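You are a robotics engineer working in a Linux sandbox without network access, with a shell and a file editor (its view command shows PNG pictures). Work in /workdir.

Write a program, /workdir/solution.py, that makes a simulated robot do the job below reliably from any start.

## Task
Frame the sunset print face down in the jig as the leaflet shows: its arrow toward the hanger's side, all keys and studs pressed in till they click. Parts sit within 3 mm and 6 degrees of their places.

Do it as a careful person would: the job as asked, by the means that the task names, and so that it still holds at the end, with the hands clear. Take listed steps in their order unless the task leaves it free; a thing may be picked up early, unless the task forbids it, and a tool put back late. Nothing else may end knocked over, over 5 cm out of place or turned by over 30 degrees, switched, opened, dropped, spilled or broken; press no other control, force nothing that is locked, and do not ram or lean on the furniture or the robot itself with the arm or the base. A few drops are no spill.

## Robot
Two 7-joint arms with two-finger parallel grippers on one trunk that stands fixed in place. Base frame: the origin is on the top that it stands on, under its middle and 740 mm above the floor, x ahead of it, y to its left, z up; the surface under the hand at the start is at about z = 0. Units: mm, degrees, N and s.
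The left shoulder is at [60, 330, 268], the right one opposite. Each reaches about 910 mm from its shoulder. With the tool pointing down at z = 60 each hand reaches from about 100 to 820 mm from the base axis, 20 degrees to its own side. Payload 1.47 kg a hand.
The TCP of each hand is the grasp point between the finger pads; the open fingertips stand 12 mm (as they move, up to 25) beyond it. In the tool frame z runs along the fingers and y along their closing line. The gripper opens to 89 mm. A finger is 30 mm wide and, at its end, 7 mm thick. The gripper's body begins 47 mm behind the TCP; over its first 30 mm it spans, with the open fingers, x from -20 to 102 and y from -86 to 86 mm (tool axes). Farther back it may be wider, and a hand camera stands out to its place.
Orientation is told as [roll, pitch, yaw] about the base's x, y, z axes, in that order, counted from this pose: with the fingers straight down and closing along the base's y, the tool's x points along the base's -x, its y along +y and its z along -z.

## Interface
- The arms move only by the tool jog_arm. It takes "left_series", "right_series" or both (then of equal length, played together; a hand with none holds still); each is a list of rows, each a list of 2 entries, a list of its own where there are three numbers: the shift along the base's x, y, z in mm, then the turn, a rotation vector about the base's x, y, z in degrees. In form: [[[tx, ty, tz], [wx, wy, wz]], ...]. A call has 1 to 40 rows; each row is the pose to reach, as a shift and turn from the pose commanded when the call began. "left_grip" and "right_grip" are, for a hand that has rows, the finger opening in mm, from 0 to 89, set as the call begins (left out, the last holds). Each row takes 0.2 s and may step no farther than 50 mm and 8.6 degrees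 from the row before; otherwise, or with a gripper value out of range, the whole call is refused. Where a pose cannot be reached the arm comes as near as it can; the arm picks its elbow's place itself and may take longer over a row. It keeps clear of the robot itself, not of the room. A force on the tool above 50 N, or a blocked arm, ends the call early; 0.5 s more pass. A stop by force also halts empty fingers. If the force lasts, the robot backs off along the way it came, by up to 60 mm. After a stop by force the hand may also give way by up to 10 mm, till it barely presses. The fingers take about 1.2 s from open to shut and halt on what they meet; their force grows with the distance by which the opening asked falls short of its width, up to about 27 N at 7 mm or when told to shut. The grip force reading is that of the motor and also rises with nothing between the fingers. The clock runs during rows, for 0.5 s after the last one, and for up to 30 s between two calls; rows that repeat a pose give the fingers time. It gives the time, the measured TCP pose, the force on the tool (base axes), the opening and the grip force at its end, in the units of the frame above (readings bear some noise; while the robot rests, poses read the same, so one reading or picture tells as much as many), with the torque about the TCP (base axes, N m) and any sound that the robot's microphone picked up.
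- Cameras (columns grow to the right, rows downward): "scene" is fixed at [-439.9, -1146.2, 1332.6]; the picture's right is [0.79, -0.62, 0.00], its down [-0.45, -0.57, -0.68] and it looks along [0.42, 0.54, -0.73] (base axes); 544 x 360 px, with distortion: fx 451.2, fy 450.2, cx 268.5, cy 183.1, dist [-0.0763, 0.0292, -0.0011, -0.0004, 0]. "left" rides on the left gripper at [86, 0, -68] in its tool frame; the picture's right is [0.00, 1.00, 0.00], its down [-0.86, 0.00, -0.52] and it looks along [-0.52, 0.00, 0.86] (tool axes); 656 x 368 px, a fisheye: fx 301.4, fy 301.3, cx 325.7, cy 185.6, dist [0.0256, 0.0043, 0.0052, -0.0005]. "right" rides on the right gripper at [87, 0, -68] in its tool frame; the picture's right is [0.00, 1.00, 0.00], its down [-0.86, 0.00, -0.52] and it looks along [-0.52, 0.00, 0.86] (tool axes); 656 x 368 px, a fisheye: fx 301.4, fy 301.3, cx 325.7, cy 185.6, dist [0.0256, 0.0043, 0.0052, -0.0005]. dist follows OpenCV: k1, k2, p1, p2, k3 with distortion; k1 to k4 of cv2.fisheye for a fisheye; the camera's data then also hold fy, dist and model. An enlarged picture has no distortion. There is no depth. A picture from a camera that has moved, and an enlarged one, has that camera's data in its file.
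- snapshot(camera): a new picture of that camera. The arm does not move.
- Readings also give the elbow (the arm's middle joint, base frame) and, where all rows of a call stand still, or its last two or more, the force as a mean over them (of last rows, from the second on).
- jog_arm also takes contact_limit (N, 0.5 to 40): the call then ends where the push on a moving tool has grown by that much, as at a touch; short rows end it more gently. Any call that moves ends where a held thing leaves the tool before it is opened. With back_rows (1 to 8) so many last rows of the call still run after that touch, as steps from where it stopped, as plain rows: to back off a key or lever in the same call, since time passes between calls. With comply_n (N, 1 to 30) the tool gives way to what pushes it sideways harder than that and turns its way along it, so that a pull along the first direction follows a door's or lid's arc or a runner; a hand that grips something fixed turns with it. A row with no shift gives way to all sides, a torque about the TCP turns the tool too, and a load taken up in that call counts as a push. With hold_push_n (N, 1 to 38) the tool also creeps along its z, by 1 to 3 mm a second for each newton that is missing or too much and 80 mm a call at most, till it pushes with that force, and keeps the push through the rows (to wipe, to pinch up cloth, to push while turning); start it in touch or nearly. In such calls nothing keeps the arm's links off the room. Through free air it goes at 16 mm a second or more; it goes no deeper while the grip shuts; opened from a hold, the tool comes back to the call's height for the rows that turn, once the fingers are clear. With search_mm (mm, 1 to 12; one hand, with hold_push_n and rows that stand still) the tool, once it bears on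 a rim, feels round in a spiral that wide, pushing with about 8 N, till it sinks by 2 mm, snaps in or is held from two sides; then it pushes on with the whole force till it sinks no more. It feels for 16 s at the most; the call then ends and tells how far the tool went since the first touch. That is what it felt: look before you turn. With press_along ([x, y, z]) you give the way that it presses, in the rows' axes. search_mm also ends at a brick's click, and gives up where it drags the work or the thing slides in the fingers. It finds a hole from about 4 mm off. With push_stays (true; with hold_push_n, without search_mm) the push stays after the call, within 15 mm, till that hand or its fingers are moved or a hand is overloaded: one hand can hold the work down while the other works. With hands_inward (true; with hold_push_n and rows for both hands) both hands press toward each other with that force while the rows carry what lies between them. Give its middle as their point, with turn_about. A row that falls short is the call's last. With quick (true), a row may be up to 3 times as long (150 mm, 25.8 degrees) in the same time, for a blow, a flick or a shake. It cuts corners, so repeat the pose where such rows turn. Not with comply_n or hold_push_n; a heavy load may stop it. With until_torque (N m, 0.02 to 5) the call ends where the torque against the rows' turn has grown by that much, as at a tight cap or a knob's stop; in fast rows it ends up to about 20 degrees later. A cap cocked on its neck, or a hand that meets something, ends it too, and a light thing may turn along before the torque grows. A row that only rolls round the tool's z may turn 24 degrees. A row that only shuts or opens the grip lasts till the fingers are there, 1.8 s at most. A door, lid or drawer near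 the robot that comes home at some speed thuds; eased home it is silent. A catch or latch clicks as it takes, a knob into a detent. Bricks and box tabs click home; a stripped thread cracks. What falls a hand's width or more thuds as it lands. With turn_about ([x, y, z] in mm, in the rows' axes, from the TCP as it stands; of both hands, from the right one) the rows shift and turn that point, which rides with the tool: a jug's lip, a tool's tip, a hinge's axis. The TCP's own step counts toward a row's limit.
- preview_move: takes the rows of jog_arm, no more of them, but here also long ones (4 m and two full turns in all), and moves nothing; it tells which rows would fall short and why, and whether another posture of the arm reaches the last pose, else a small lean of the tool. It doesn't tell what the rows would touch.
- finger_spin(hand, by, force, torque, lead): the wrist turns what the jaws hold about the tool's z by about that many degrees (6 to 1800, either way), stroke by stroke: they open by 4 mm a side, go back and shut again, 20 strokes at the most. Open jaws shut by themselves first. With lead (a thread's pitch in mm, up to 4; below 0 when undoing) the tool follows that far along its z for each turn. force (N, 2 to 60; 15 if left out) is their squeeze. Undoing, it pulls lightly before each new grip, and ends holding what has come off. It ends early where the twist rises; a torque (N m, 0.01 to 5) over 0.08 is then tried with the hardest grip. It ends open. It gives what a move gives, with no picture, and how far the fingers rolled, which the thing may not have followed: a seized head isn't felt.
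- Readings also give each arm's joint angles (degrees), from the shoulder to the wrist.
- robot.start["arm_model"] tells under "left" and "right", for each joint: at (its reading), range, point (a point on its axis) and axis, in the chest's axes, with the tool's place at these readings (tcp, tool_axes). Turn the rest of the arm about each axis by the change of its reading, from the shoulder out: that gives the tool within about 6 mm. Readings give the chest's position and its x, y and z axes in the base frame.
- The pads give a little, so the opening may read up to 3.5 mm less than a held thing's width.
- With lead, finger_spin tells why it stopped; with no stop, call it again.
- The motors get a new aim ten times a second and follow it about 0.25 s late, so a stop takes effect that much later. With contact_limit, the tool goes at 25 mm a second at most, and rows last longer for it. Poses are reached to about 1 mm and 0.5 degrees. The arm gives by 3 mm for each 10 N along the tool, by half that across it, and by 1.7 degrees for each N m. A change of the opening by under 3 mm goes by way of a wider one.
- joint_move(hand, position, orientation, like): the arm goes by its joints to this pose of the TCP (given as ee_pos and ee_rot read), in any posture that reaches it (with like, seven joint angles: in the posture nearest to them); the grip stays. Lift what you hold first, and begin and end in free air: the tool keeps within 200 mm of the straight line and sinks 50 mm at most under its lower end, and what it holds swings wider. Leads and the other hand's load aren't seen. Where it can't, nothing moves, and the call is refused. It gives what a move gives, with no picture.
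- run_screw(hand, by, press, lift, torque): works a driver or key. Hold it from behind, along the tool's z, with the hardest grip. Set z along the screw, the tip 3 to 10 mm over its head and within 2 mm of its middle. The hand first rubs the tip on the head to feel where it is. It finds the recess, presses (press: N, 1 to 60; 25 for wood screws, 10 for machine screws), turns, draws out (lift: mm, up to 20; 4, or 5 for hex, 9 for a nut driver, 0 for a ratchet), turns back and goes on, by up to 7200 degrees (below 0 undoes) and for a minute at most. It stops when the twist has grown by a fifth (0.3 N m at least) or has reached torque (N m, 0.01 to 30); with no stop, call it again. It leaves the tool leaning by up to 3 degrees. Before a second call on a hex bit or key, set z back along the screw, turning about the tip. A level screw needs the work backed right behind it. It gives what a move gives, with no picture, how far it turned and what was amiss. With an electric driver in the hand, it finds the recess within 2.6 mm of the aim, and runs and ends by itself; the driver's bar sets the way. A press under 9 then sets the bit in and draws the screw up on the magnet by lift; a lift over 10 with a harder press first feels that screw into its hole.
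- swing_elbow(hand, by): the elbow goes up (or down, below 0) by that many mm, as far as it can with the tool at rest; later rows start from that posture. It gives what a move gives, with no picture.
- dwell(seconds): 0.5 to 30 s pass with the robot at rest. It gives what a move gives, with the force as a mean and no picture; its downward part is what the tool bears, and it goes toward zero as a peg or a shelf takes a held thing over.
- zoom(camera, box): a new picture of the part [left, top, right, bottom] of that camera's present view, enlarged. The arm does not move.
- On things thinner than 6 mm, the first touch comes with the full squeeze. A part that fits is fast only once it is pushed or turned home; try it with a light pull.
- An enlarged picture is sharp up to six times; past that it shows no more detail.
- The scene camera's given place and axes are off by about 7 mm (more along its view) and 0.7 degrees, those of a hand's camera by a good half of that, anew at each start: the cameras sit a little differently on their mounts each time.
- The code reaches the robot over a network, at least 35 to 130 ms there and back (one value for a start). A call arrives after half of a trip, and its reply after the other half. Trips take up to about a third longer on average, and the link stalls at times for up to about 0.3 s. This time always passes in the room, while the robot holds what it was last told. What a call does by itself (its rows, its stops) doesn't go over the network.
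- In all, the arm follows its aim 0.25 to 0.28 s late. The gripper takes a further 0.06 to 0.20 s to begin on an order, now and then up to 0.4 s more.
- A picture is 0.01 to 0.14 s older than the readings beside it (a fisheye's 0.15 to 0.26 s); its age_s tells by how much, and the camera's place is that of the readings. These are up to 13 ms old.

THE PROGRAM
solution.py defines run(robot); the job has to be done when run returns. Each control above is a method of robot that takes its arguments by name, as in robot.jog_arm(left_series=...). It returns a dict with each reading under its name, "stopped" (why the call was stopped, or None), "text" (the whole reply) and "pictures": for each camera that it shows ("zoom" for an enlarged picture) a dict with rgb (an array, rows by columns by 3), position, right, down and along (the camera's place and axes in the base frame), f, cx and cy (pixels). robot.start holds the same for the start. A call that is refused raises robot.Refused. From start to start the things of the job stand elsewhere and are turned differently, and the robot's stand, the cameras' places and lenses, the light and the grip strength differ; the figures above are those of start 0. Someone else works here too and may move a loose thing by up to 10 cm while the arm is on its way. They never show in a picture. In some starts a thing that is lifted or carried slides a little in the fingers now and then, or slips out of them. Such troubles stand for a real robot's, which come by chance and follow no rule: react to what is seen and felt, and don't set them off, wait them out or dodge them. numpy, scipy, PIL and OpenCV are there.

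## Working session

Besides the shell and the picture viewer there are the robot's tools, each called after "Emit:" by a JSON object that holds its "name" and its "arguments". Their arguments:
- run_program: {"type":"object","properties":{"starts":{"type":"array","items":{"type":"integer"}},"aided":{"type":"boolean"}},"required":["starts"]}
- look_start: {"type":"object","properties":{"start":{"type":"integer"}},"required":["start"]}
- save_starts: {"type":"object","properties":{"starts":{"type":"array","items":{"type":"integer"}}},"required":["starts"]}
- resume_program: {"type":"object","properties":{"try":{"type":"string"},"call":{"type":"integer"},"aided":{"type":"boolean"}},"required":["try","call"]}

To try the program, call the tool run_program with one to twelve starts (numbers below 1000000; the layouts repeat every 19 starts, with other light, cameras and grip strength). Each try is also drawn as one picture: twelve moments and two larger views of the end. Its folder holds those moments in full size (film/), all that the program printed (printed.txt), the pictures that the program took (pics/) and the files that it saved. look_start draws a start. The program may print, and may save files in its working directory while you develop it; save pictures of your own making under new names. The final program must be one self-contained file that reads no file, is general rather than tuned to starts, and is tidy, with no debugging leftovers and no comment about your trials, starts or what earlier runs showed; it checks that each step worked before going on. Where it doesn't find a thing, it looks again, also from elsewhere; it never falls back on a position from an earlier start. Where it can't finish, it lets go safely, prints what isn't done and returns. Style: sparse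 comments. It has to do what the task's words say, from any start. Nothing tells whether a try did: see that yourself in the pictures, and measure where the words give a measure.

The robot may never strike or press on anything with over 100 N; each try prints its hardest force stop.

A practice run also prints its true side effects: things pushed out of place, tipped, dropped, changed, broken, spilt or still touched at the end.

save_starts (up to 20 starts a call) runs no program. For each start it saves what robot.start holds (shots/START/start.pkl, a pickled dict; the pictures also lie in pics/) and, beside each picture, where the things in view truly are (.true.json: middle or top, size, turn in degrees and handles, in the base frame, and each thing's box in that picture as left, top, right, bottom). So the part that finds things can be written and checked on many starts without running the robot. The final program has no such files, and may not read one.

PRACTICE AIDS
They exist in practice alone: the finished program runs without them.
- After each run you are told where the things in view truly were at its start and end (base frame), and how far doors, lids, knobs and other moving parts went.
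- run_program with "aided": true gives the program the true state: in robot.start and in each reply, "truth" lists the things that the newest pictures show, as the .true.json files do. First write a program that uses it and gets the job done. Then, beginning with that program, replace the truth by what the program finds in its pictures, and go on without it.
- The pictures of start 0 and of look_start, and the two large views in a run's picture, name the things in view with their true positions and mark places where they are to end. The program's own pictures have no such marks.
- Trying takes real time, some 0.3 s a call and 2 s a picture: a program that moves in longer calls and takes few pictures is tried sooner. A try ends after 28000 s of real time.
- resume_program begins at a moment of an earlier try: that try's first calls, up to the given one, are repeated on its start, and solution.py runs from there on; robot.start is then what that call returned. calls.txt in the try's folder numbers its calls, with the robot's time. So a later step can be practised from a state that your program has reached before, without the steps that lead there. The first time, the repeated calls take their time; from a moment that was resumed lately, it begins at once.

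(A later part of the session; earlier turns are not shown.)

Emit:
{"name": "run_program", "arguments": {"starts": [163,164,165,166,167,168,169,170,171,172,173,174]}}

```text
start 163: the program ran to its end; ended at 1073 s after 629 calls; force stops 0; side effects: none; picture: runs/024_start163/film.png
truly, at the start (base frame, mm): framing jig middle [412.0, 115.0, 19.0], turned -90.0 degrees; long mitred rail middle [270.0, -121.0, 18.0], turned 86.0 degrees; short mitred rail middle [463.0, -64.0, 18.0], turned 164.0 degrees; long mitred rail middle [207.0, 115.0, 18.0], turned -90.0 degrees; short mitred rail middle [366.0, -334.0, 9.0], turned 4.0 degrees; narrow pane middle [303.0, 365.0, 18.0], turned -90.0 degrees; window mount middle [479.0, 365.0, 18.0], turned -90.0 degrees; sunset print middle [215.0, 365.0, 19.0], turned -90.0 degrees; frame backing middle [391.0, 365.0, 20.0], turned -90.0 degrees; butterfly key middle [429.0, -226.0, 16.0], turned -67.0 degrees; butterfly key middle [269.0, 60.0, 16.0], turned -172.0 degrees; butterfly key middle [106.0, -62.0, 7.0], turned -102.0 degrees; butterfly key middle [165.0, -204.0, 12.0], turned -62.0 degrees; press stud middle [114.0, 56.0, 10.0], turned 23.0 degrees; press stud middle [477.0, -213.0, 19.0], turned 29.0 degrees; press stud middle [188.0, -159.0, 19.0], turned 93.0 degrees
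truly, at the end (base frame, mm): framing jig middle [412.0, 115.0, 19.0], turned -90.0 degrees; long mitred rail middle [452.0, 115.0, 30.0], turned 90.0 degrees; short mitred rail middle [412.0, 25.0, 30.0], turned 0.0 degrees; long mitred rail middle [372.0, 115.0, 30.0], turned -90.0 degrees; short mitred rail middle [412.0, 204.0, 30.0], turned 180.0 degrees; narrow pane middle [412.0, 115.0, 27.0], turned 90.0 degrees; window mount middle [412.0, 115.0, 30.0], turned 90.0 degrees; sunset print middle [412.0, 114.0, 33.0], turned -90.0 degrees; frame backing middle [412.0, 115.0, 37.0], turned -90.0 degrees; butterfly key middle [373.0, 26.0, 35.0], turned -89.0 degrees; butterfly key middle [373.0, 204.0, 35.0], turned 179.0 degrees; butterfly key middle [451.0, 26.0, 35.0], turned 179.0 degrees; butterfly key middle [451.0, 204.0, 35.0], turned -90.0 degrees; press stud middle [447.0, 160.0, 39.0], turned 114.0 degrees; press stud middle [377.0, 160.0, 39.0], turned -80.0 degrees; press stud middle [447.0, 70.0, 39.0], turned 93.0 degrees
The print is framed.

start 164: the program ran to its end; ended at 1268 s after 703 calls; force stops 0; side effects: none; picture: runs/024_start164/film.png
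truly, at the start (base frame, mm): framing jig middle [412.0, 15.0, 19.0], turned -90.0 degrees; long mitred rail middle [195.0, 84.0, 18.0], turned 166.0 degrees; short mitred rail middle [409.0, -184.0, 18.0], turned 51.0 degrees; long mitred rail middle [179.0, -302.0, 18.0], turned 106.0 degrees; short mitred rail middle [529.0, -255.0, 17.0], turned -144.0 degrees; narrow pane middle [303.0, 265.0, 18.0], turned -90.0 degrees; window mount middle [479.0, 265.0, 18.0], turned -90.0 degrees; sunset print middle [215.0, 265.0, 19.0], turned -90.0 degrees; frame backing middle [391.0, 265.0, 20.0], turned -90.0 degrees; butterfly key middle [118.0, 8.0, 7.0], turned -180.0 degrees; butterfly key middle [472.0, -334.0, 16.0], turned 105.0 degrees; butterfly key middle [278.0, -43.0, 16.0], turned 173.0 degrees; butterfly key middle [118.0, -163.0, 7.0], turned -16.0 degrees; press stud middle [392.0, -373.0, 10.0], turned 72.0 degrees; press stud middle [349.0, -371.0, 10.0], turned 166.0 degrees; press stud middle [291.0, -329.0, 19.0], turned 2.0 degrees
truly, at the end (base frame, mm): framing jig middle [412.0, 15.0, 19.0], turned -90.0 degrees; long mitred rail middle [372.0, 15.0, 30.0], turned -90.0 degrees; short mitred rail middle [412.0, 105.0, 30.0], turned -180.0 degrees; long mitred rail middle [452.0, 16.0, 30.0], turned 90.0 degrees; short mitred rail middle [412.0, -74.0, 30.0], turned 0.0 degrees; narrow pane middle [413.0, 15.0, 27.0], turned -90.0 degrees; window mount middle [412.0, 15.0, 30.0], turned -90.0 degrees; sunset print middle [412.0, 15.0, 33.0], turned -90.0 degrees; frame backing middle [413.0, 16.0, 37.0], turned -90.0 degrees; butterfly key middle [373.0, -74.0, 35.0], turned 90.0 degrees; butterfly key middle [451.0, 105.0, 35.0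], turned 91.0 degrees; butterfly key middle [373.0, 105.0, 35.0], turned -179.0 degrees; butterfly key middle [451.0, -73.0, 35.0], turned 180.0 degrees; press stud middle [392.0, -373.0, 10.0], turned 72.0 degrees; press stud middle [349.0, -371.0, 10.0], turned 166.0 degrees; press stud middle [291.0, -329.0, 19.0], turned 2.0 degrees
Looking again: let go.
Looking again: let go.
Looking again: the key is not as it was.
Not done: stud, stud, stud, stud. Stopped at the first of these, as dev end.

start 165: the program ran to its end; ended at 1254 s after 697 calls; force stops 0; side effects: none; picture: runs/024_start165/film.png
truly, at the start (base frame, mm): framing jig middle [412.0, 65.0, 19.0], turned -90.0 degrees; long mitred rail middle [115.0, 162.0, 9.0], turned -98.0 degrees; short mitred rail middle [442.0, -124.0, 18.0], turned 0.0 degrees; long mitred rail middle [207.0, 65.0, 18.0], turned -90.0 degrees; short mitred rail middle [477.0, -218.0, 18.0], turned -97.0 degrees; narrow pane middle [303.0, 315.0, 18.0], turned -90.0 degrees; window mount middle [479.0, 315.0, 18.0], turned -90.0 degrees; sunset print middle [215.0, 315.0, 19.0], turned -90.0 degrees; frame backing middle [391.0, 315.0, 20.0], turned -90.0 degrees; butterfly key middle [173.0, -299.0, 7.0], turned -148.0 degrees; butterfly key middle [266.0, -145.0, 16.0], turned 163.0 degrees; butterfly key middle [66.0, -90.0, 7.0], turned 116.0 degrees; butterfly key middle [191.0, -82.0, 16.0], turned -36.0 degrees; press stud middle [175.0, -237.0, 19.0], turned -158.0 degrees; press stud middle [418.0, -298.0, 10.0], turned 5.0 degrees; press stud middle [338.0, -320.0, 10.0], turned -91.0 degrees
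truly, at the end (base frame, mm): framing jig middle [412.0, 65.0, 19.0], turned -90.0 degrees; long mitred rail middle [372.0, 66.0, 30.0], turned -90.0 degrees; short mitred rail middle [412.0, 155.0, 30.0], turned -180.0 degrees; long mitred rail middle [452.0, 66.0, 30.0], turned 90.0 degrees; short mitred rail middle [412.0, -24.0, 30.0], turned 0.0 degrees; narrow pane middle [412.0, 65.0, 27.0], turned -90.0 degrees; window mount middle [411.0, 65.0, 30.0], turned -90.0 degrees; sunset print middle [413.0, 65.0, 33.0], turned -90.0 degrees; frame backing middle [390.0, 315.0, 20.0], turned -90.0 degrees; butterfly key middle [451.0, 155.0, 35.0], turned -90.0 degrees; butterfly key middle [373.0, 155.0, 35.0], turned -180.0 degrees; butterfly key middle [451.0, -24.0, 35.0], turned 0.0 degrees; butterfly key middle [373.0, -23.0, 35.0], turned -91.0 degrees; press stud middle [175.0, -237.0, 19.0], turned -158.0 degrees; press stud middle [418.0, -298.0, 10.0], turned 5.0 degrees; press stud middle [338.0, -320.0, 10.0], turned -91.0 degrees
Looking again: the long rail is not as it was.
Looking again: let go.
Looking again: let go.
Not done: backing, stud, stud, stud, stud. Stopped at the first of these, as dev end.

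start 166: the program ran to its end; ended at 1217 s after 725 calls; force stops 0; side effects: none; picture: runs/024_start166/film.png
truly, at the start (base frame, mm): framing jig middle [412.0, 115.0, 19.0], turned -90.0 degrees; long mitred rail middle [272.0, 115.0, 18.0], turned -90.0 degrees; short mitred rail middle [364.0, -49.0, 18.0], turned -7.0 degrees; long mitred rail middle [185.0, -2.0, 18.0], turned 91.0 degrees; short mitred rail middle [381.0, -336.0, 9.0], turned 79.0 degrees; narrow pane middle [303.0, 365.0, 18.0], turned -90.0 degrees; window mount middle [479.0, 365.0, 18.0], turned -90.0 degrees; sunset print middle [215.0, 365.0, 19.0], turned -90.0 degrees; frame backing middle [391.0, 365.0, 20.0], turned -90.0 degrees; butterfly key middle [287.0, -271.0, 7.0], turned -19.0 degrees; butterfly key middle [301.0, -132.0, 16.0], turned -118.0 degrees; butterfly key middle [98.0, -36.0, 7.0], turned -90.0 degrees; butterfly key middle [216.0, -298.0, 7.0], turned 6.0 degrees; press stud middle [410.0, -240.0, 10.0], turned -136.0 degrees; press stud middle [107.0, 179.0, 10.0], turned 164.0 degrees; press stud middle [179.0, 134.0, 19.0], turned 38.0 degrees
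truly, at the end (base frame, mm): framing jig middle [412.0, 115.0, 19.0], turned -90.0 degrees; long mitred rail middle [372.0, 115.0, 30.0], turned -90.0 degrees; short mitred rail middle [412.0, 25.0, 30.0], turned 0.0 degrees; long mitred rail middle [452.0, 116.0, 30.0], turned 90.0 degrees; short mitred rail middle [412.0, 205.0, 30.0], turned -180.0 degrees; narrow pane middle [412.0, 115.0, 27.0], turned 90.0 degrees; window mount middle [412.0, 116.0, 30.0], turned 90.0 degrees; sunset print middle [412.0, 115.0, 33.0], turned -90.0 degrees; frame backing middle [412.0, 116.0, 37.0], turned -90.0 degrees; butterfly key middle [451.0, 26.0, 35.0], turned 0.0 degrees; butterfly key middle [373.0, 204.0, 35.0], turned 0.0 degrees; butterfly key middle [373.0, 26.0, 35.0], turned -91.0 degrees; butterfly key middle [452.0, 205.0, 35.0], turned -90.0 degrees; press stud middle [448.0, 71.0, 39.0], turned -139.0 degrees; press stud middle [377.0, 70.0, 39.0], turned -109.0 degrees; press stud middle [377.0, 160.0, 39.0], turned 40.0 degrees
Looking again: a part slipped out of the fingers.
Looking again: the stud is not as it was.
The print is framed.

start 167: the program ran to its end; ended at 1234 s after 701 calls; force stops 0; side effects: none; picture: runs/024_start167/film.png
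truly, at the start (base frame, mm): framing jig middle [412.0, 115.0, 19.0], turned -90.0 degrees; long mitred rail middle [71.0, -156.0, 9.0], turned 38.0 degrees; short mitred rail middle [492.0, -194.0, 18.0], turned 3.0 degrees; long mitred rail middle [207.0, 115.0, 18.0], turned -90.0 degrees; short mitred rail middle [406.0, -87.0, 18.0], turned -127.0 degrees; narrow pane middle [303.0, 365.0, 18.0], turned -90.0 degrees; window mount middle [479.0, 365.0, 18.0], turned -90.0 degrees; sunset print middle [215.0, 365.0, 19.0], turned -90.0 degrees; frame backing middle [391.0, 365.0, 20.0], turned -90.0 degrees; butterfly key middle [309.0, -147.0, 16.0], turned -53.0 degrees; butterfly key middle [128.0, 68.0, 7.0], turned 161.0 degrees; butterfly key middle [417.0, -318.0, 7.0], turned 138.0 degrees; butterfly key middle [325.0, -87.0, 16.0], turned -10.0 degrees; press stud middle [230.0, -234.0, 19.0], turned 128.0 degrees; press stud middle [406.0, -227.0, 19.0], turned 98.0 degrees; press stud middle [282.0, 60.0, 19.0], turned 172.0 degrees
truly, at the end (base frame, mm): framing jig middle [412.0, 115.0, 19.0], turned -90.0 degrees; long mitred rail middle [372.0, 116.0, 30.0], turned -90.0 degrees; short mitred rail middle [412.0, 26.0, 30.0], turned 0.0 degrees; long mitred rail middle [452.0, 115.0, 30.0], turned 90.0 degrees; short mitred rail middle [412.0, 205.0, 30.0], turned -180.0 degrees; narrow pane middle [412.0, 116.0, 27.0], turned 90.0 degrees; window mount middle [412.0, 115.0, 30.0], turned 90.0 degrees; sunset print middle [412.0, 116.0, 33.0], turned -90.0 degrees; frame backing middle [412.0, 116.0, 37.0], turned -90.0 degrees; butterfly key middle [373.0, 27.0, 35.0], turned -90.0 degrees; butterfly key middle [451.0, 26.0, 35.0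], turned 179.0 degrees; butterfly key middle [451.0, 204.0, 35.0], turned -90.0 degrees; butterfly key middle [373.0, 205.0, 35.0], turned -1.0 degrees; press stud middle [447.0, 70.0, 39.0], turned -142.0 degrees; press stud middle [377.0, 71.0, 39.0], turned 94.0 degrees; press stud middle [377.0, 161.0, 39.0], turned 172.0 degrees
Looking again: let go.
Looking again: let go.
The print is framed.

start 168: the program ran to its end; ended at 1058 s after 585 calls; force stops 0; side effects: none; picture: runs/024_start168/film.png
truly, at the start (base frame, mm): framing jig middle [412.0, 115.0, 19.0], turned -90.0 degrees; long mitred rail middle [272.0, 115.0, 18.0], turned -90.0 degrees; short mitred rail middle [442.0, -75.0, 18.0], turned 0.0 degrees; long mitred rail middle [207.0, 115.0, 18.0], turned -90.0 degrees; short mitred rail middle [361.0, -203.0, 18.0], turned 56.0 degrees; narrow pane middle [303.0, 365.0, 18.0], turned -90.0 degrees; window mount middle [479.0, 365.0, 18.0], turned -90.0 degrees; sunset print middle [215.0, 365.0, 19.0], turned -90.0 degrees; frame backing middle [391.0, 365.0, 20.0], turned -90.0 degrees; butterfly key middle [178.0, -44.0, 16.0], turned -118.0 degrees; butterfly key middle [277.0, -141.0, 16.0], turned -81.0 degrees; butterfly key middle [159.0, 19.0, 7.0], turned -72.0 degrees; butterfly key middle [278.0, -63.0, 16.0], turned 108.0 degrees; press stud middle [277.0, -23.0, 19.0], turned 5.0 degrees; press stud middle [504.0, -210.0, 19.0], turned -75.0 degrees; press stud middle [228.0, -291.0, 10.0], turned 113.0 degrees
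truly, at the end (base frame, mm): framing jig middle [412.0, 115.0, 19.0], turned -90.0 degrees; long mitred rail middle [373.0, 115.0, 30.0], turned -90.0 degrees; short mitred rail middle [413.0, 25.0, 30.0], turned 0.0 degrees; long mitred rail middle [452.0, 115.0, 30.0], turned 90.0 degrees; short mitred rail middle [412.0, 205.0, 30.0], turned -180.0 degrees; narrow pane middle [413.0, 115.0, 27.0], turned 90.0 degrees; window mount middle [413.0, 115.0, 30.0], turned 90.0 degrees; sunset print middle [413.0, 115.0, 33.0], turned -90.0 degrees; frame backing middle [412.0, 116.0, 37.0], turned -90.0 degrees; butterfly key middle [452.0, 204.0, 35.0], turned -91.0 degrees; butterfly key middle [452.0, 26.0, 35.0], turned 0.0 degrees; butterfly key middle [374.0, 26.0, 35.0], turned -90.0 degrees; butterfly key middle [373.0, 204.0, 35.0], turned 180.0 degrees; press stud middle [448.0, 160.0, 39.0], turned -3.0 degrees; press stud middle [378.0, 70.0, 39.0], turned -74.0 degrees; press stud middle [448.0, 70.0, 39.0], turned -154.0 degrees
The print is framed.

start 169: the program ran to its end; ended at 979 s after 599 calls; force stops 0; side effects: none; picture: runs/024_start169/film.png
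truly, at the start (base frame, mm): framing jig middle [427.0, 227.0, 19.0], turned 85.0 degrees; long mitred rail middle [272.0, 215.0, 18.0], turned -90.0 degrees; short mitred rail middle [442.0, 25.0, 18.0], turned 0.0 degrees; long mitred rail middle [207.0, 215.0, 18.0], turned -90.0 degrees; short mitred rail middle [446.0, -86.0, 18.0], turned -144.0 degrees; narrow pane middle [303.0, 465.0, 18.0], turned -90.0 degrees; window mount middle [479.0, 465.0, 18.0], turned -90.0 degrees; sunset print middle [215.0, 465.0, 19.0], turned -90.0 degrees; frame backing middle [391.0, 465.0, 20.0], turned -90.0 degrees; butterfly key middle [152.0, -184.0, 7.0], turned -67.0 degrees; butterfly key middle [511.0, -188.0, 7.0], turned -167.0 degrees; butterfly key middle [304.0, -177.0, 7.0], turned 164.0 degrees; butterfly key middle [277.0, -58.0, 16.0], turned -55.0 degrees; press stud middle [288.0, 12.0, 19.0], turned 60.0 degrees; press stud middle [155.0, 170.0, 10.0], turned -171.0 degrees; press stud middle [143.0, 29.0, 10.0], turned -46.0 degrees
truly, at the end (base frame, mm): framing jig middle [427.0, 227.0, 19.0], turned 85.0 degrees; long mitred rail middle [387.0, 230.0, 30.0], turned -95.0 degrees; short mitred rail middle [419.0, 137.0, 30.0], turned -5.0 degrees; long mitred rail middle [467.0, 223.0, 30.0], turned 85.0 degrees; short mitred rail middle [435.0, 316.0, 30.0], turned 175.0 degrees; narrow pane middle [426.0, 227.0, 27.0], turned -95.0 degrees; window mount middle [427.0, 227.0, 30.0], turned -95.0 degrees; sunset print middle [427.0, 227.0, 33.0], turned -95.0 degrees; frame backing middle [426.0, 227.0, 37.0], turned -95.0 degrees; butterfly key middle [458.0, 135.0, 35.0], turned -5.0 degrees; butterfly key middle [380.0, 141.0, 35.0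], turned -94.0 degrees; butterfly key middle [474.0, 312.0, 35.0], turned -95.0 degrees; butterfly key middle [396.0, 319.0, 35.0], turned -6.0 degrees; press stud middle [395.0, 274.0, 39.0], turned 53.0 degrees; press stud middle [388.0, 185.0, 39.0], turned -86.0 degrees; press stud middle [466.0, 269.0, 39.0], turned 40.0 degrees
The print is framed.

start 170: the program ran to its end; ended at 1166 s after 688 calls; force stops 0; side effects: none; picture: runs/024_start170/film.png
truly, at the start (base frame, mm): framing jig middle [412.0, 65.0, 19.0], turned -90.0 degrees; long mitred rail middle [177.0, 21.0, 18.0], turned -180.0 degrees; short mitred rail middle [442.0, -125.0, 18.0], turned 0.0 degrees; long mitred rail middle [115.0, -141.0, 14.0], turned 140.0 degrees; short mitred rail middle [442.0, -195.0, 18.0], turned 0.0 degrees; narrow pane middle [303.0, 315.0, 18.0], turned -90.0 degrees; window mount middle [479.0, 315.0, 18.0], turned -90.0 degrees; sunset print middle [215.0, 315.0, 19.0], turned -90.0 degrees; frame backing middle [391.0, 315.0, 20.0], turned -90.0 degrees; butterfly key middle [487.0, -336.0, 7.0], turned -54.0 degrees; butterfly key middle [272.0, -196.0, 16.0], turned -17.0 degrees; butterfly key middle [240.0, -329.0, 7.0], turned -168.0 degrees; butterfly key middle [154.0, -256.0, 7.0], turned 65.0 degrees; press stud middle [420.0, -240.0, 19.0], turned -20.0 degrees; press stud middle [526.0, -240.0, 10.0], turned 142.0 degrees; press stud middle [294.0, -312.0, 10.0], turned 141.0 degrees
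truly, at the end (base frame, mm): framing jig middle [412.0, 65.0, 19.0], turned -90.0 degrees; long mitred rail middle [373.0, 66.0, 30.0], turned -90.0 degrees; short mitred rail middle [412.0, -24.0, 30.0], turned 0.0 degrees; long mitred rail middle [451.0, 66.0, 30.0], turned 90.0 degrees; short mitred rail middle [412.0, 155.0, 30.0], turned 180.0 degrees; narrow pane middle [412.0, 65.0, 27.0], turned -90.0 degrees; window mount middle [412.0, 66.0, 30.0], turned -90.0 degrees; sunset print middle [412.0, 65.0, 33.0], turned -90.0 degrees; frame backing middle [412.0, 66.0, 37.0], turned -90.0 degrees; butterfly key middle [373.0, -23.0, 35.0], turned -90.0 degrees; butterfly key middle [373.0, 155.0, 35.0], turned 0.0 degrees; butterfly key middle [451.0, -24.0, 35.0], turned -180.0 degrees; butterfly key middle [451.0, 154.0, 34.0], turned 0.0 degrees; press stud middle [377.0, 111.0, 39.0], turned -18.0 degrees; press stud middle [377.0, 21.0, 39.0], turned 142.0 degrees; press stud middle [447.0, 21.0, 39.0], turned 141.0 degrees
The print is framed.

start 171: the program ran to its end; ended at 1257 s after 674 calls; force stops 0; side effects: none; picture: runs/024_start171/film.png
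truly, at the start (base frame, mm): framing jig middle [412.0, -85.0, 19.0], turned -90.0 degrees; long mitred rail middle [273.0, -85.0, 18.0], turned -90.0 degrees; short mitred rail middle [528.0, -437.0, 16.0], turned -160.0 degrees; long mitred rail middle [208.0, -85.0, 18.0], turned -90.0 degrees; short mitred rail middle [442.0, -344.0, 18.0], turned 0.0 degrees; narrow pane middle [303.0, 165.0, 18.0], turned -90.0 degrees; window mount middle [479.0, 165.0, 18.0], turned -90.0 degrees; sunset print middle [215.0, 165.0, 19.0], turned -90.0 degrees; frame backing middle [391.0, 165.0, 20.0], turned -90.0 degrees; butterfly key middle [191.0, -424.0, 16.0], turned 68.0 degrees; butterfly key middle [179.0, -299.0, 16.0], turned -170.0 degrees; butterfly key middle [34.0, -205.0, 7.0], turned 172.0 degrees; butterfly key middle [386.0, -296.0, 16.0], turned -55.0 degrees; press stud middle [140.0, -420.0, 10.0], turned 144.0 degrees; press stud middle [357.0, -357.0, 19.0], turned 102.0 degrees; press stud middle [191.0, -256.0, 19.0], turned -6.0 degrees
truly, at the end (base frame, mm): framing jig middle [412.0, -85.0, 19.0], turned -90.0 degrees; long mitred rail middle [451.0, -84.0, 30.0], turned 90.0 degrees; short mitred rail middle [412.0, 5.0, 30.0], turned -180.0 degrees; long mitred rail middle [372.0, -85.0, 30.0], turned -90.0 degrees; short mitred rail middle [411.0, -174.0, 30.0], turned 0.0 degrees; narrow pane middle [412.0, -85.0, 27.0], turned -90.0 degrees; window mount middle [412.0, -84.0, 30.0], turned -90.0 degrees; sunset print middle [411.0, -84.0, 33.0], turned -90.0 degrees; frame backing middle [411.0, -84.0, 37.0], turned -90.0 degrees; butterfly key middle [373.0, 5.0, 35.0], turned 180.0 degrees; butterfly key middle [372.0, -174.0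, 35.0], turned -90.0 degrees; butterfly key middle [450.0, -174.0, 35.0], turned 0.0 degrees; butterfly key middle [451.0, 5.0, 35.0], turned -90.0 degrees; press stud middle [140.0, -420.0, 10.0], turned 144.0 degrees; press stud middle [357.0, -357.0, 19.0], turned 102.0 degrees; press stud middle [191.0, -256.0, 19.0], turned -6.0 degrees
Looking again: let go.
Looking again: let go.
Not done: backing, stud, stud, stud, stud. Stopped at the first of these, as dev end.

start 172: the program ran to its end; ended at 1243 s after 687 calls; force stops 0; side effects: none; picture: runs/024_start172/film.png
truly, at the start (base frame, mm): framing jig middle [412.0, 15.0, 19.0], turned -90.0 degrees; long mitred rail middle [119.0, -70.0, 9.0], turned 106.0 degrees; short mitred rail middle [437.0, -171.0, 18.0], turned 170.0 degrees; long mitred rail middle [207.0, 15.0, 18.0], turned -90.0 degrees; short mitred rail middle [502.0, -264.0, 18.0], turned 62.0 degrees; narrow pane middle [303.0, 265.0, 18.0], turned -90.0 degrees; window mount middle [479.0, 265.0, 18.0], turned -90.0 degrees; sunset print middle [215.0, 265.0, 19.0], turned -90.0 degrees; frame backing middle [391.0, 265.0, 20.0], turned -90.0 degrees; butterfly key middle [336.0, -194.0, 16.0], turned 31.0 degrees; butterfly key middle [175.0, -273.0, 16.0], turned 24.0 degrees; butterfly key middle [277.0, -98.0, 16.0], turned -91.0 degrees; butterfly key middle [428.0, -243.0, 16.0], turned 58.0 degrees; press stud middle [180.0, -327.0, 19.0], turned 32.0 degrees; press stud middle [253.0, -23.0, 19.0], turned -7.0 degrees; press stud middle [293.0, 12.0, 19.0], turned 62.0 degrees
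truly, at the end (base frame, mm): framing jig middle [412.0, 15.0, 19.0], turned -90.0 degrees; long mitred rail middle [452.0, 15.0, 30.0], turned 90.0 degrees; short mitred rail middle [412.0, -75.0, 30.0], turned 0.0 degrees; long mitred rail middle [372.0, 15.0, 30.0], turned -90.0 degrees; short mitred rail middle [412.0, 105.0, 30.0], turned -180.0 degrees; narrow pane middle [413.0, 15.0, 27.0], turned -90.0 degrees; window mount middle [412.0, 15.0, 30.0], turned -90.0 degrees; sunset print middle [412.0, 15.0, 33.0], turned -90.0 degrees; frame backing middle [412.0, 15.0, 37.0], turned -90.0 degrees; butterfly key middle [451.0, 104.0, 35.0], turned 89.0 degrees; butterfly key middle [451.0, -74.0, 35.0], turned 0.0 degrees; butterfly key middle [373.0, 105.0, 35.0], turned 0.0 degrees; butterfly key middle [373.0, -74.0, 35.0], turned 90.0 degrees; press stud middle [180.0, -327.0, 19.0], turned 32.0 degrees; press stud middle [377.0, 60.0, 39.0], turned -7.0 degrees; press stud middle [256.0, 9.0, 19.0], turned 124.0 degrees
Looking again: let go.
Looking again: a part slipped out of the fingers.
Looking again: let go.
Not done: stud, stud, stud. Stopped at the first of these, as dev end.

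start 173: the program ran to its end; ended at 1209 s after 730 calls; force stops 0; side effects: none; picture: runs/024_start173/film.png
truly, at the start (base frame, mm): framing jig middle [372.0, 70.0, 19.0], turned -4.0 degrees; long mitred rail middle [85.0, 149.0, 9.0], turned 99.0 degrees; short mitred rail middle [438.0, -140.0, 18.0], turned 130.0 degrees; long mitred rail middle [207.0, 15.0, 18.0], turned -90.0 degrees; short mitred rail middle [490.0, -254.0, 18.0], turned 173.0 degrees; narrow pane middle [303.0, 265.0, 18.0], turned -90.0 degrees; window mount middle [479.0, 265.0, 18.0], turned -90.0 degrees; sunset print middle [215.0, 265.0, 19.0], turned -90.0 degrees; frame backing middle [391.0, 265.0, 20.0], turned -90.0 degrees; butterfly key middle [253.0, -63.0, 16.0], turned 5.0 degrees; butterfly key middle [181.0, -122.0, 16.0], turned -4.0 degrees; butterfly key middle [109.0, -258.0, 7.0], turned 6.0 degrees; butterfly key middle [459.0, -309.0, 16.0], turned 172.0 degrees; press stud middle [240.0, -401.0, 10.0], turned -174.0 degrees; press stud middle [183.0, -356.0, 10.0], turned -149.0 degrees; press stud middle [139.0, -147.0, 10.0], turned -130.0 degrees
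truly, at the end (base frame, mm): framing jig middle [372.0, 70.0, 19.0], turned -4.0 degrees; long mitred rail middle [369.0, 31.0, 30.0], turned -4.0 degrees; short mitred rail middle [282.0, 77.0, 30.0], turned -94.0 degrees; long mitred rail middle [374.0, 110.0, 30.0], turned 176.0 degrees; short mitred rail middle [461.0, 64.0, 30.0], turned 86.0 degrees; narrow pane middle [372.0, 70.0, 27.0], turned -4.0 degrees; window mount middle [372.0, 70.0, 30.0], turned -4.0 degrees; sunset print middle [372.0, 70.0, 33.0], turned -4.0 degrees; frame backing middle [371.0, 71.0, 37.0], turned -4.0 degrees; butterfly key middle [285.0, 116.0, 35.0], turned -4.0 degrees; butterfly key middle [458.0, 25.0, 35.0], turned -4.0 degrees; butterfly key middle [463.0, 103.0, 35.0], turned 86.0 degrees; butterfly key middle [280.0, 38.0, 35.0], turned -94.0 degrees; press stud middle [419.0, 102.0, 39.0], turned -173.0 degrees; press stud middle [329.0, 108.0, 39.0], turned -153.0 degrees; press stud middle [324.0, 38.0, 39.0], turned -139.0 degrees
Looking again: the fingers did not get down to the key.
The print is framed.

start 174: the program ran to its end; ended at 955 s after 581 calls; force stops 0; side effects: none; picture: runs/024_start174/film.png
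truly, at the start (base frame, mm): framing jig middle [412.0, 115.0, 19.0], turned -90.0 degrees; long mitred rail middle [272.0, 115.0, 18.0], turned -90.0 degrees; short mitred rail middle [442.0, -75.0, 18.0], turned 0.0 degrees; long mitred rail middle [207.0, 115.0, 18.0], turned -90.0 degrees; short mitred rail middle [436.0, -154.0, 18.0], turned 161.0 degrees; narrow pane middle [303.0, 365.0, 18.0], turned -90.0 degrees; window mount middle [479.0, 365.0, 18.0], turned -90.0 degrees; sunset print middle [215.0, 365.0, 19.0], turned -90.0 degrees; frame backing middle [391.0, 365.0, 20.0], turned -90.0 degrees; butterfly key middle [117.0, 13.0, 7.0], turned -63.0 degrees; butterfly key middle [125.0, -86.0, 7.0], turned -168.0 degrees; butterfly key middle [248.0, -274.0, 7.0], turned 5.0 degrees; butterfly key middle [101.0, -142.0, 7.0], turned 69.0 degrees; press stud middle [296.0, -278.0, 10.0], turned 41.0 degrees; press stud middle [158.0, 167.0, 10.0], turned -60.0 degrees; press stud middle [174.0, -232.0, 19.0], turned 51.0 degrees
truly, at the end (base frame, mm): framing jig middle [412.0, 115.0, 19.0], turned -90.0 degrees; long mitred rail middle [372.0, 115.0, 30.0], turned -90.0 degrees; short mitred rail middle [412.0, 26.0, 30.0], turned 0.0 degrees; long mitred rail middle [452.0, 115.0, 30.0], turned 90.0 degrees; short mitred rail middle [412.0, 205.0, 30.0], turned 180.0 degrees; narrow pane middle [412.0, 115.0, 27.0], turned 90.0 degrees; window mount middle [413.0, 115.0, 30.0], turned 90.0 degrees; sunset print middle [412.0, 115.0, 33.0], turned -90.0 degrees; frame backing middle [412.0, 116.0, 37.0], turned -90.0 degrees; butterfly key middle [373.0, 204.0, 35.0], turned -1.0 degrees; butterfly key middle [451.0, 204.0, 35.0], turned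 -90.0 degrees; butterfly key middle [451.0, 26.0, 35.0], turned 0.0 degrees; butterfly key middle [373.0, 26.0, 35.0], turned 92.0 degrees; press stud middle [377.0, 70.0, 39.0], turned 40.0 degrees; press stud middle [447.0, 160.0, 39.0], turned 27.0 degrees; press stud middle [447.0, 70.0, 39.0], turned 141.0 degrees
The print is framed.
```

```bash
cd /workdir && awk 'length>120 {print FILENAME": "FNR}' src/*.py; cat dev/build.sh; dev/build.sh final; wc -l solution.py; python3 -m pyflakes solution.py 2>&1 | head; grep -n "open(\|np.load\|imwrite\|truth\|pickle" solution.py
```

```text
#!/bin/bash
cd /workdir
if [ "$1" = final ]; then cat src/*.py > solution.py; else cat src/*.py dev/log.py dev/trace.py "$@" > solution.py; fi
python3 -c "import runpy; runpy.run_path('/workdir/solution.py')" && wc -l solution.py; rm -f log.txt
1953 solution.py
1953 solution.py
python3.13: No module named pyflakes
```

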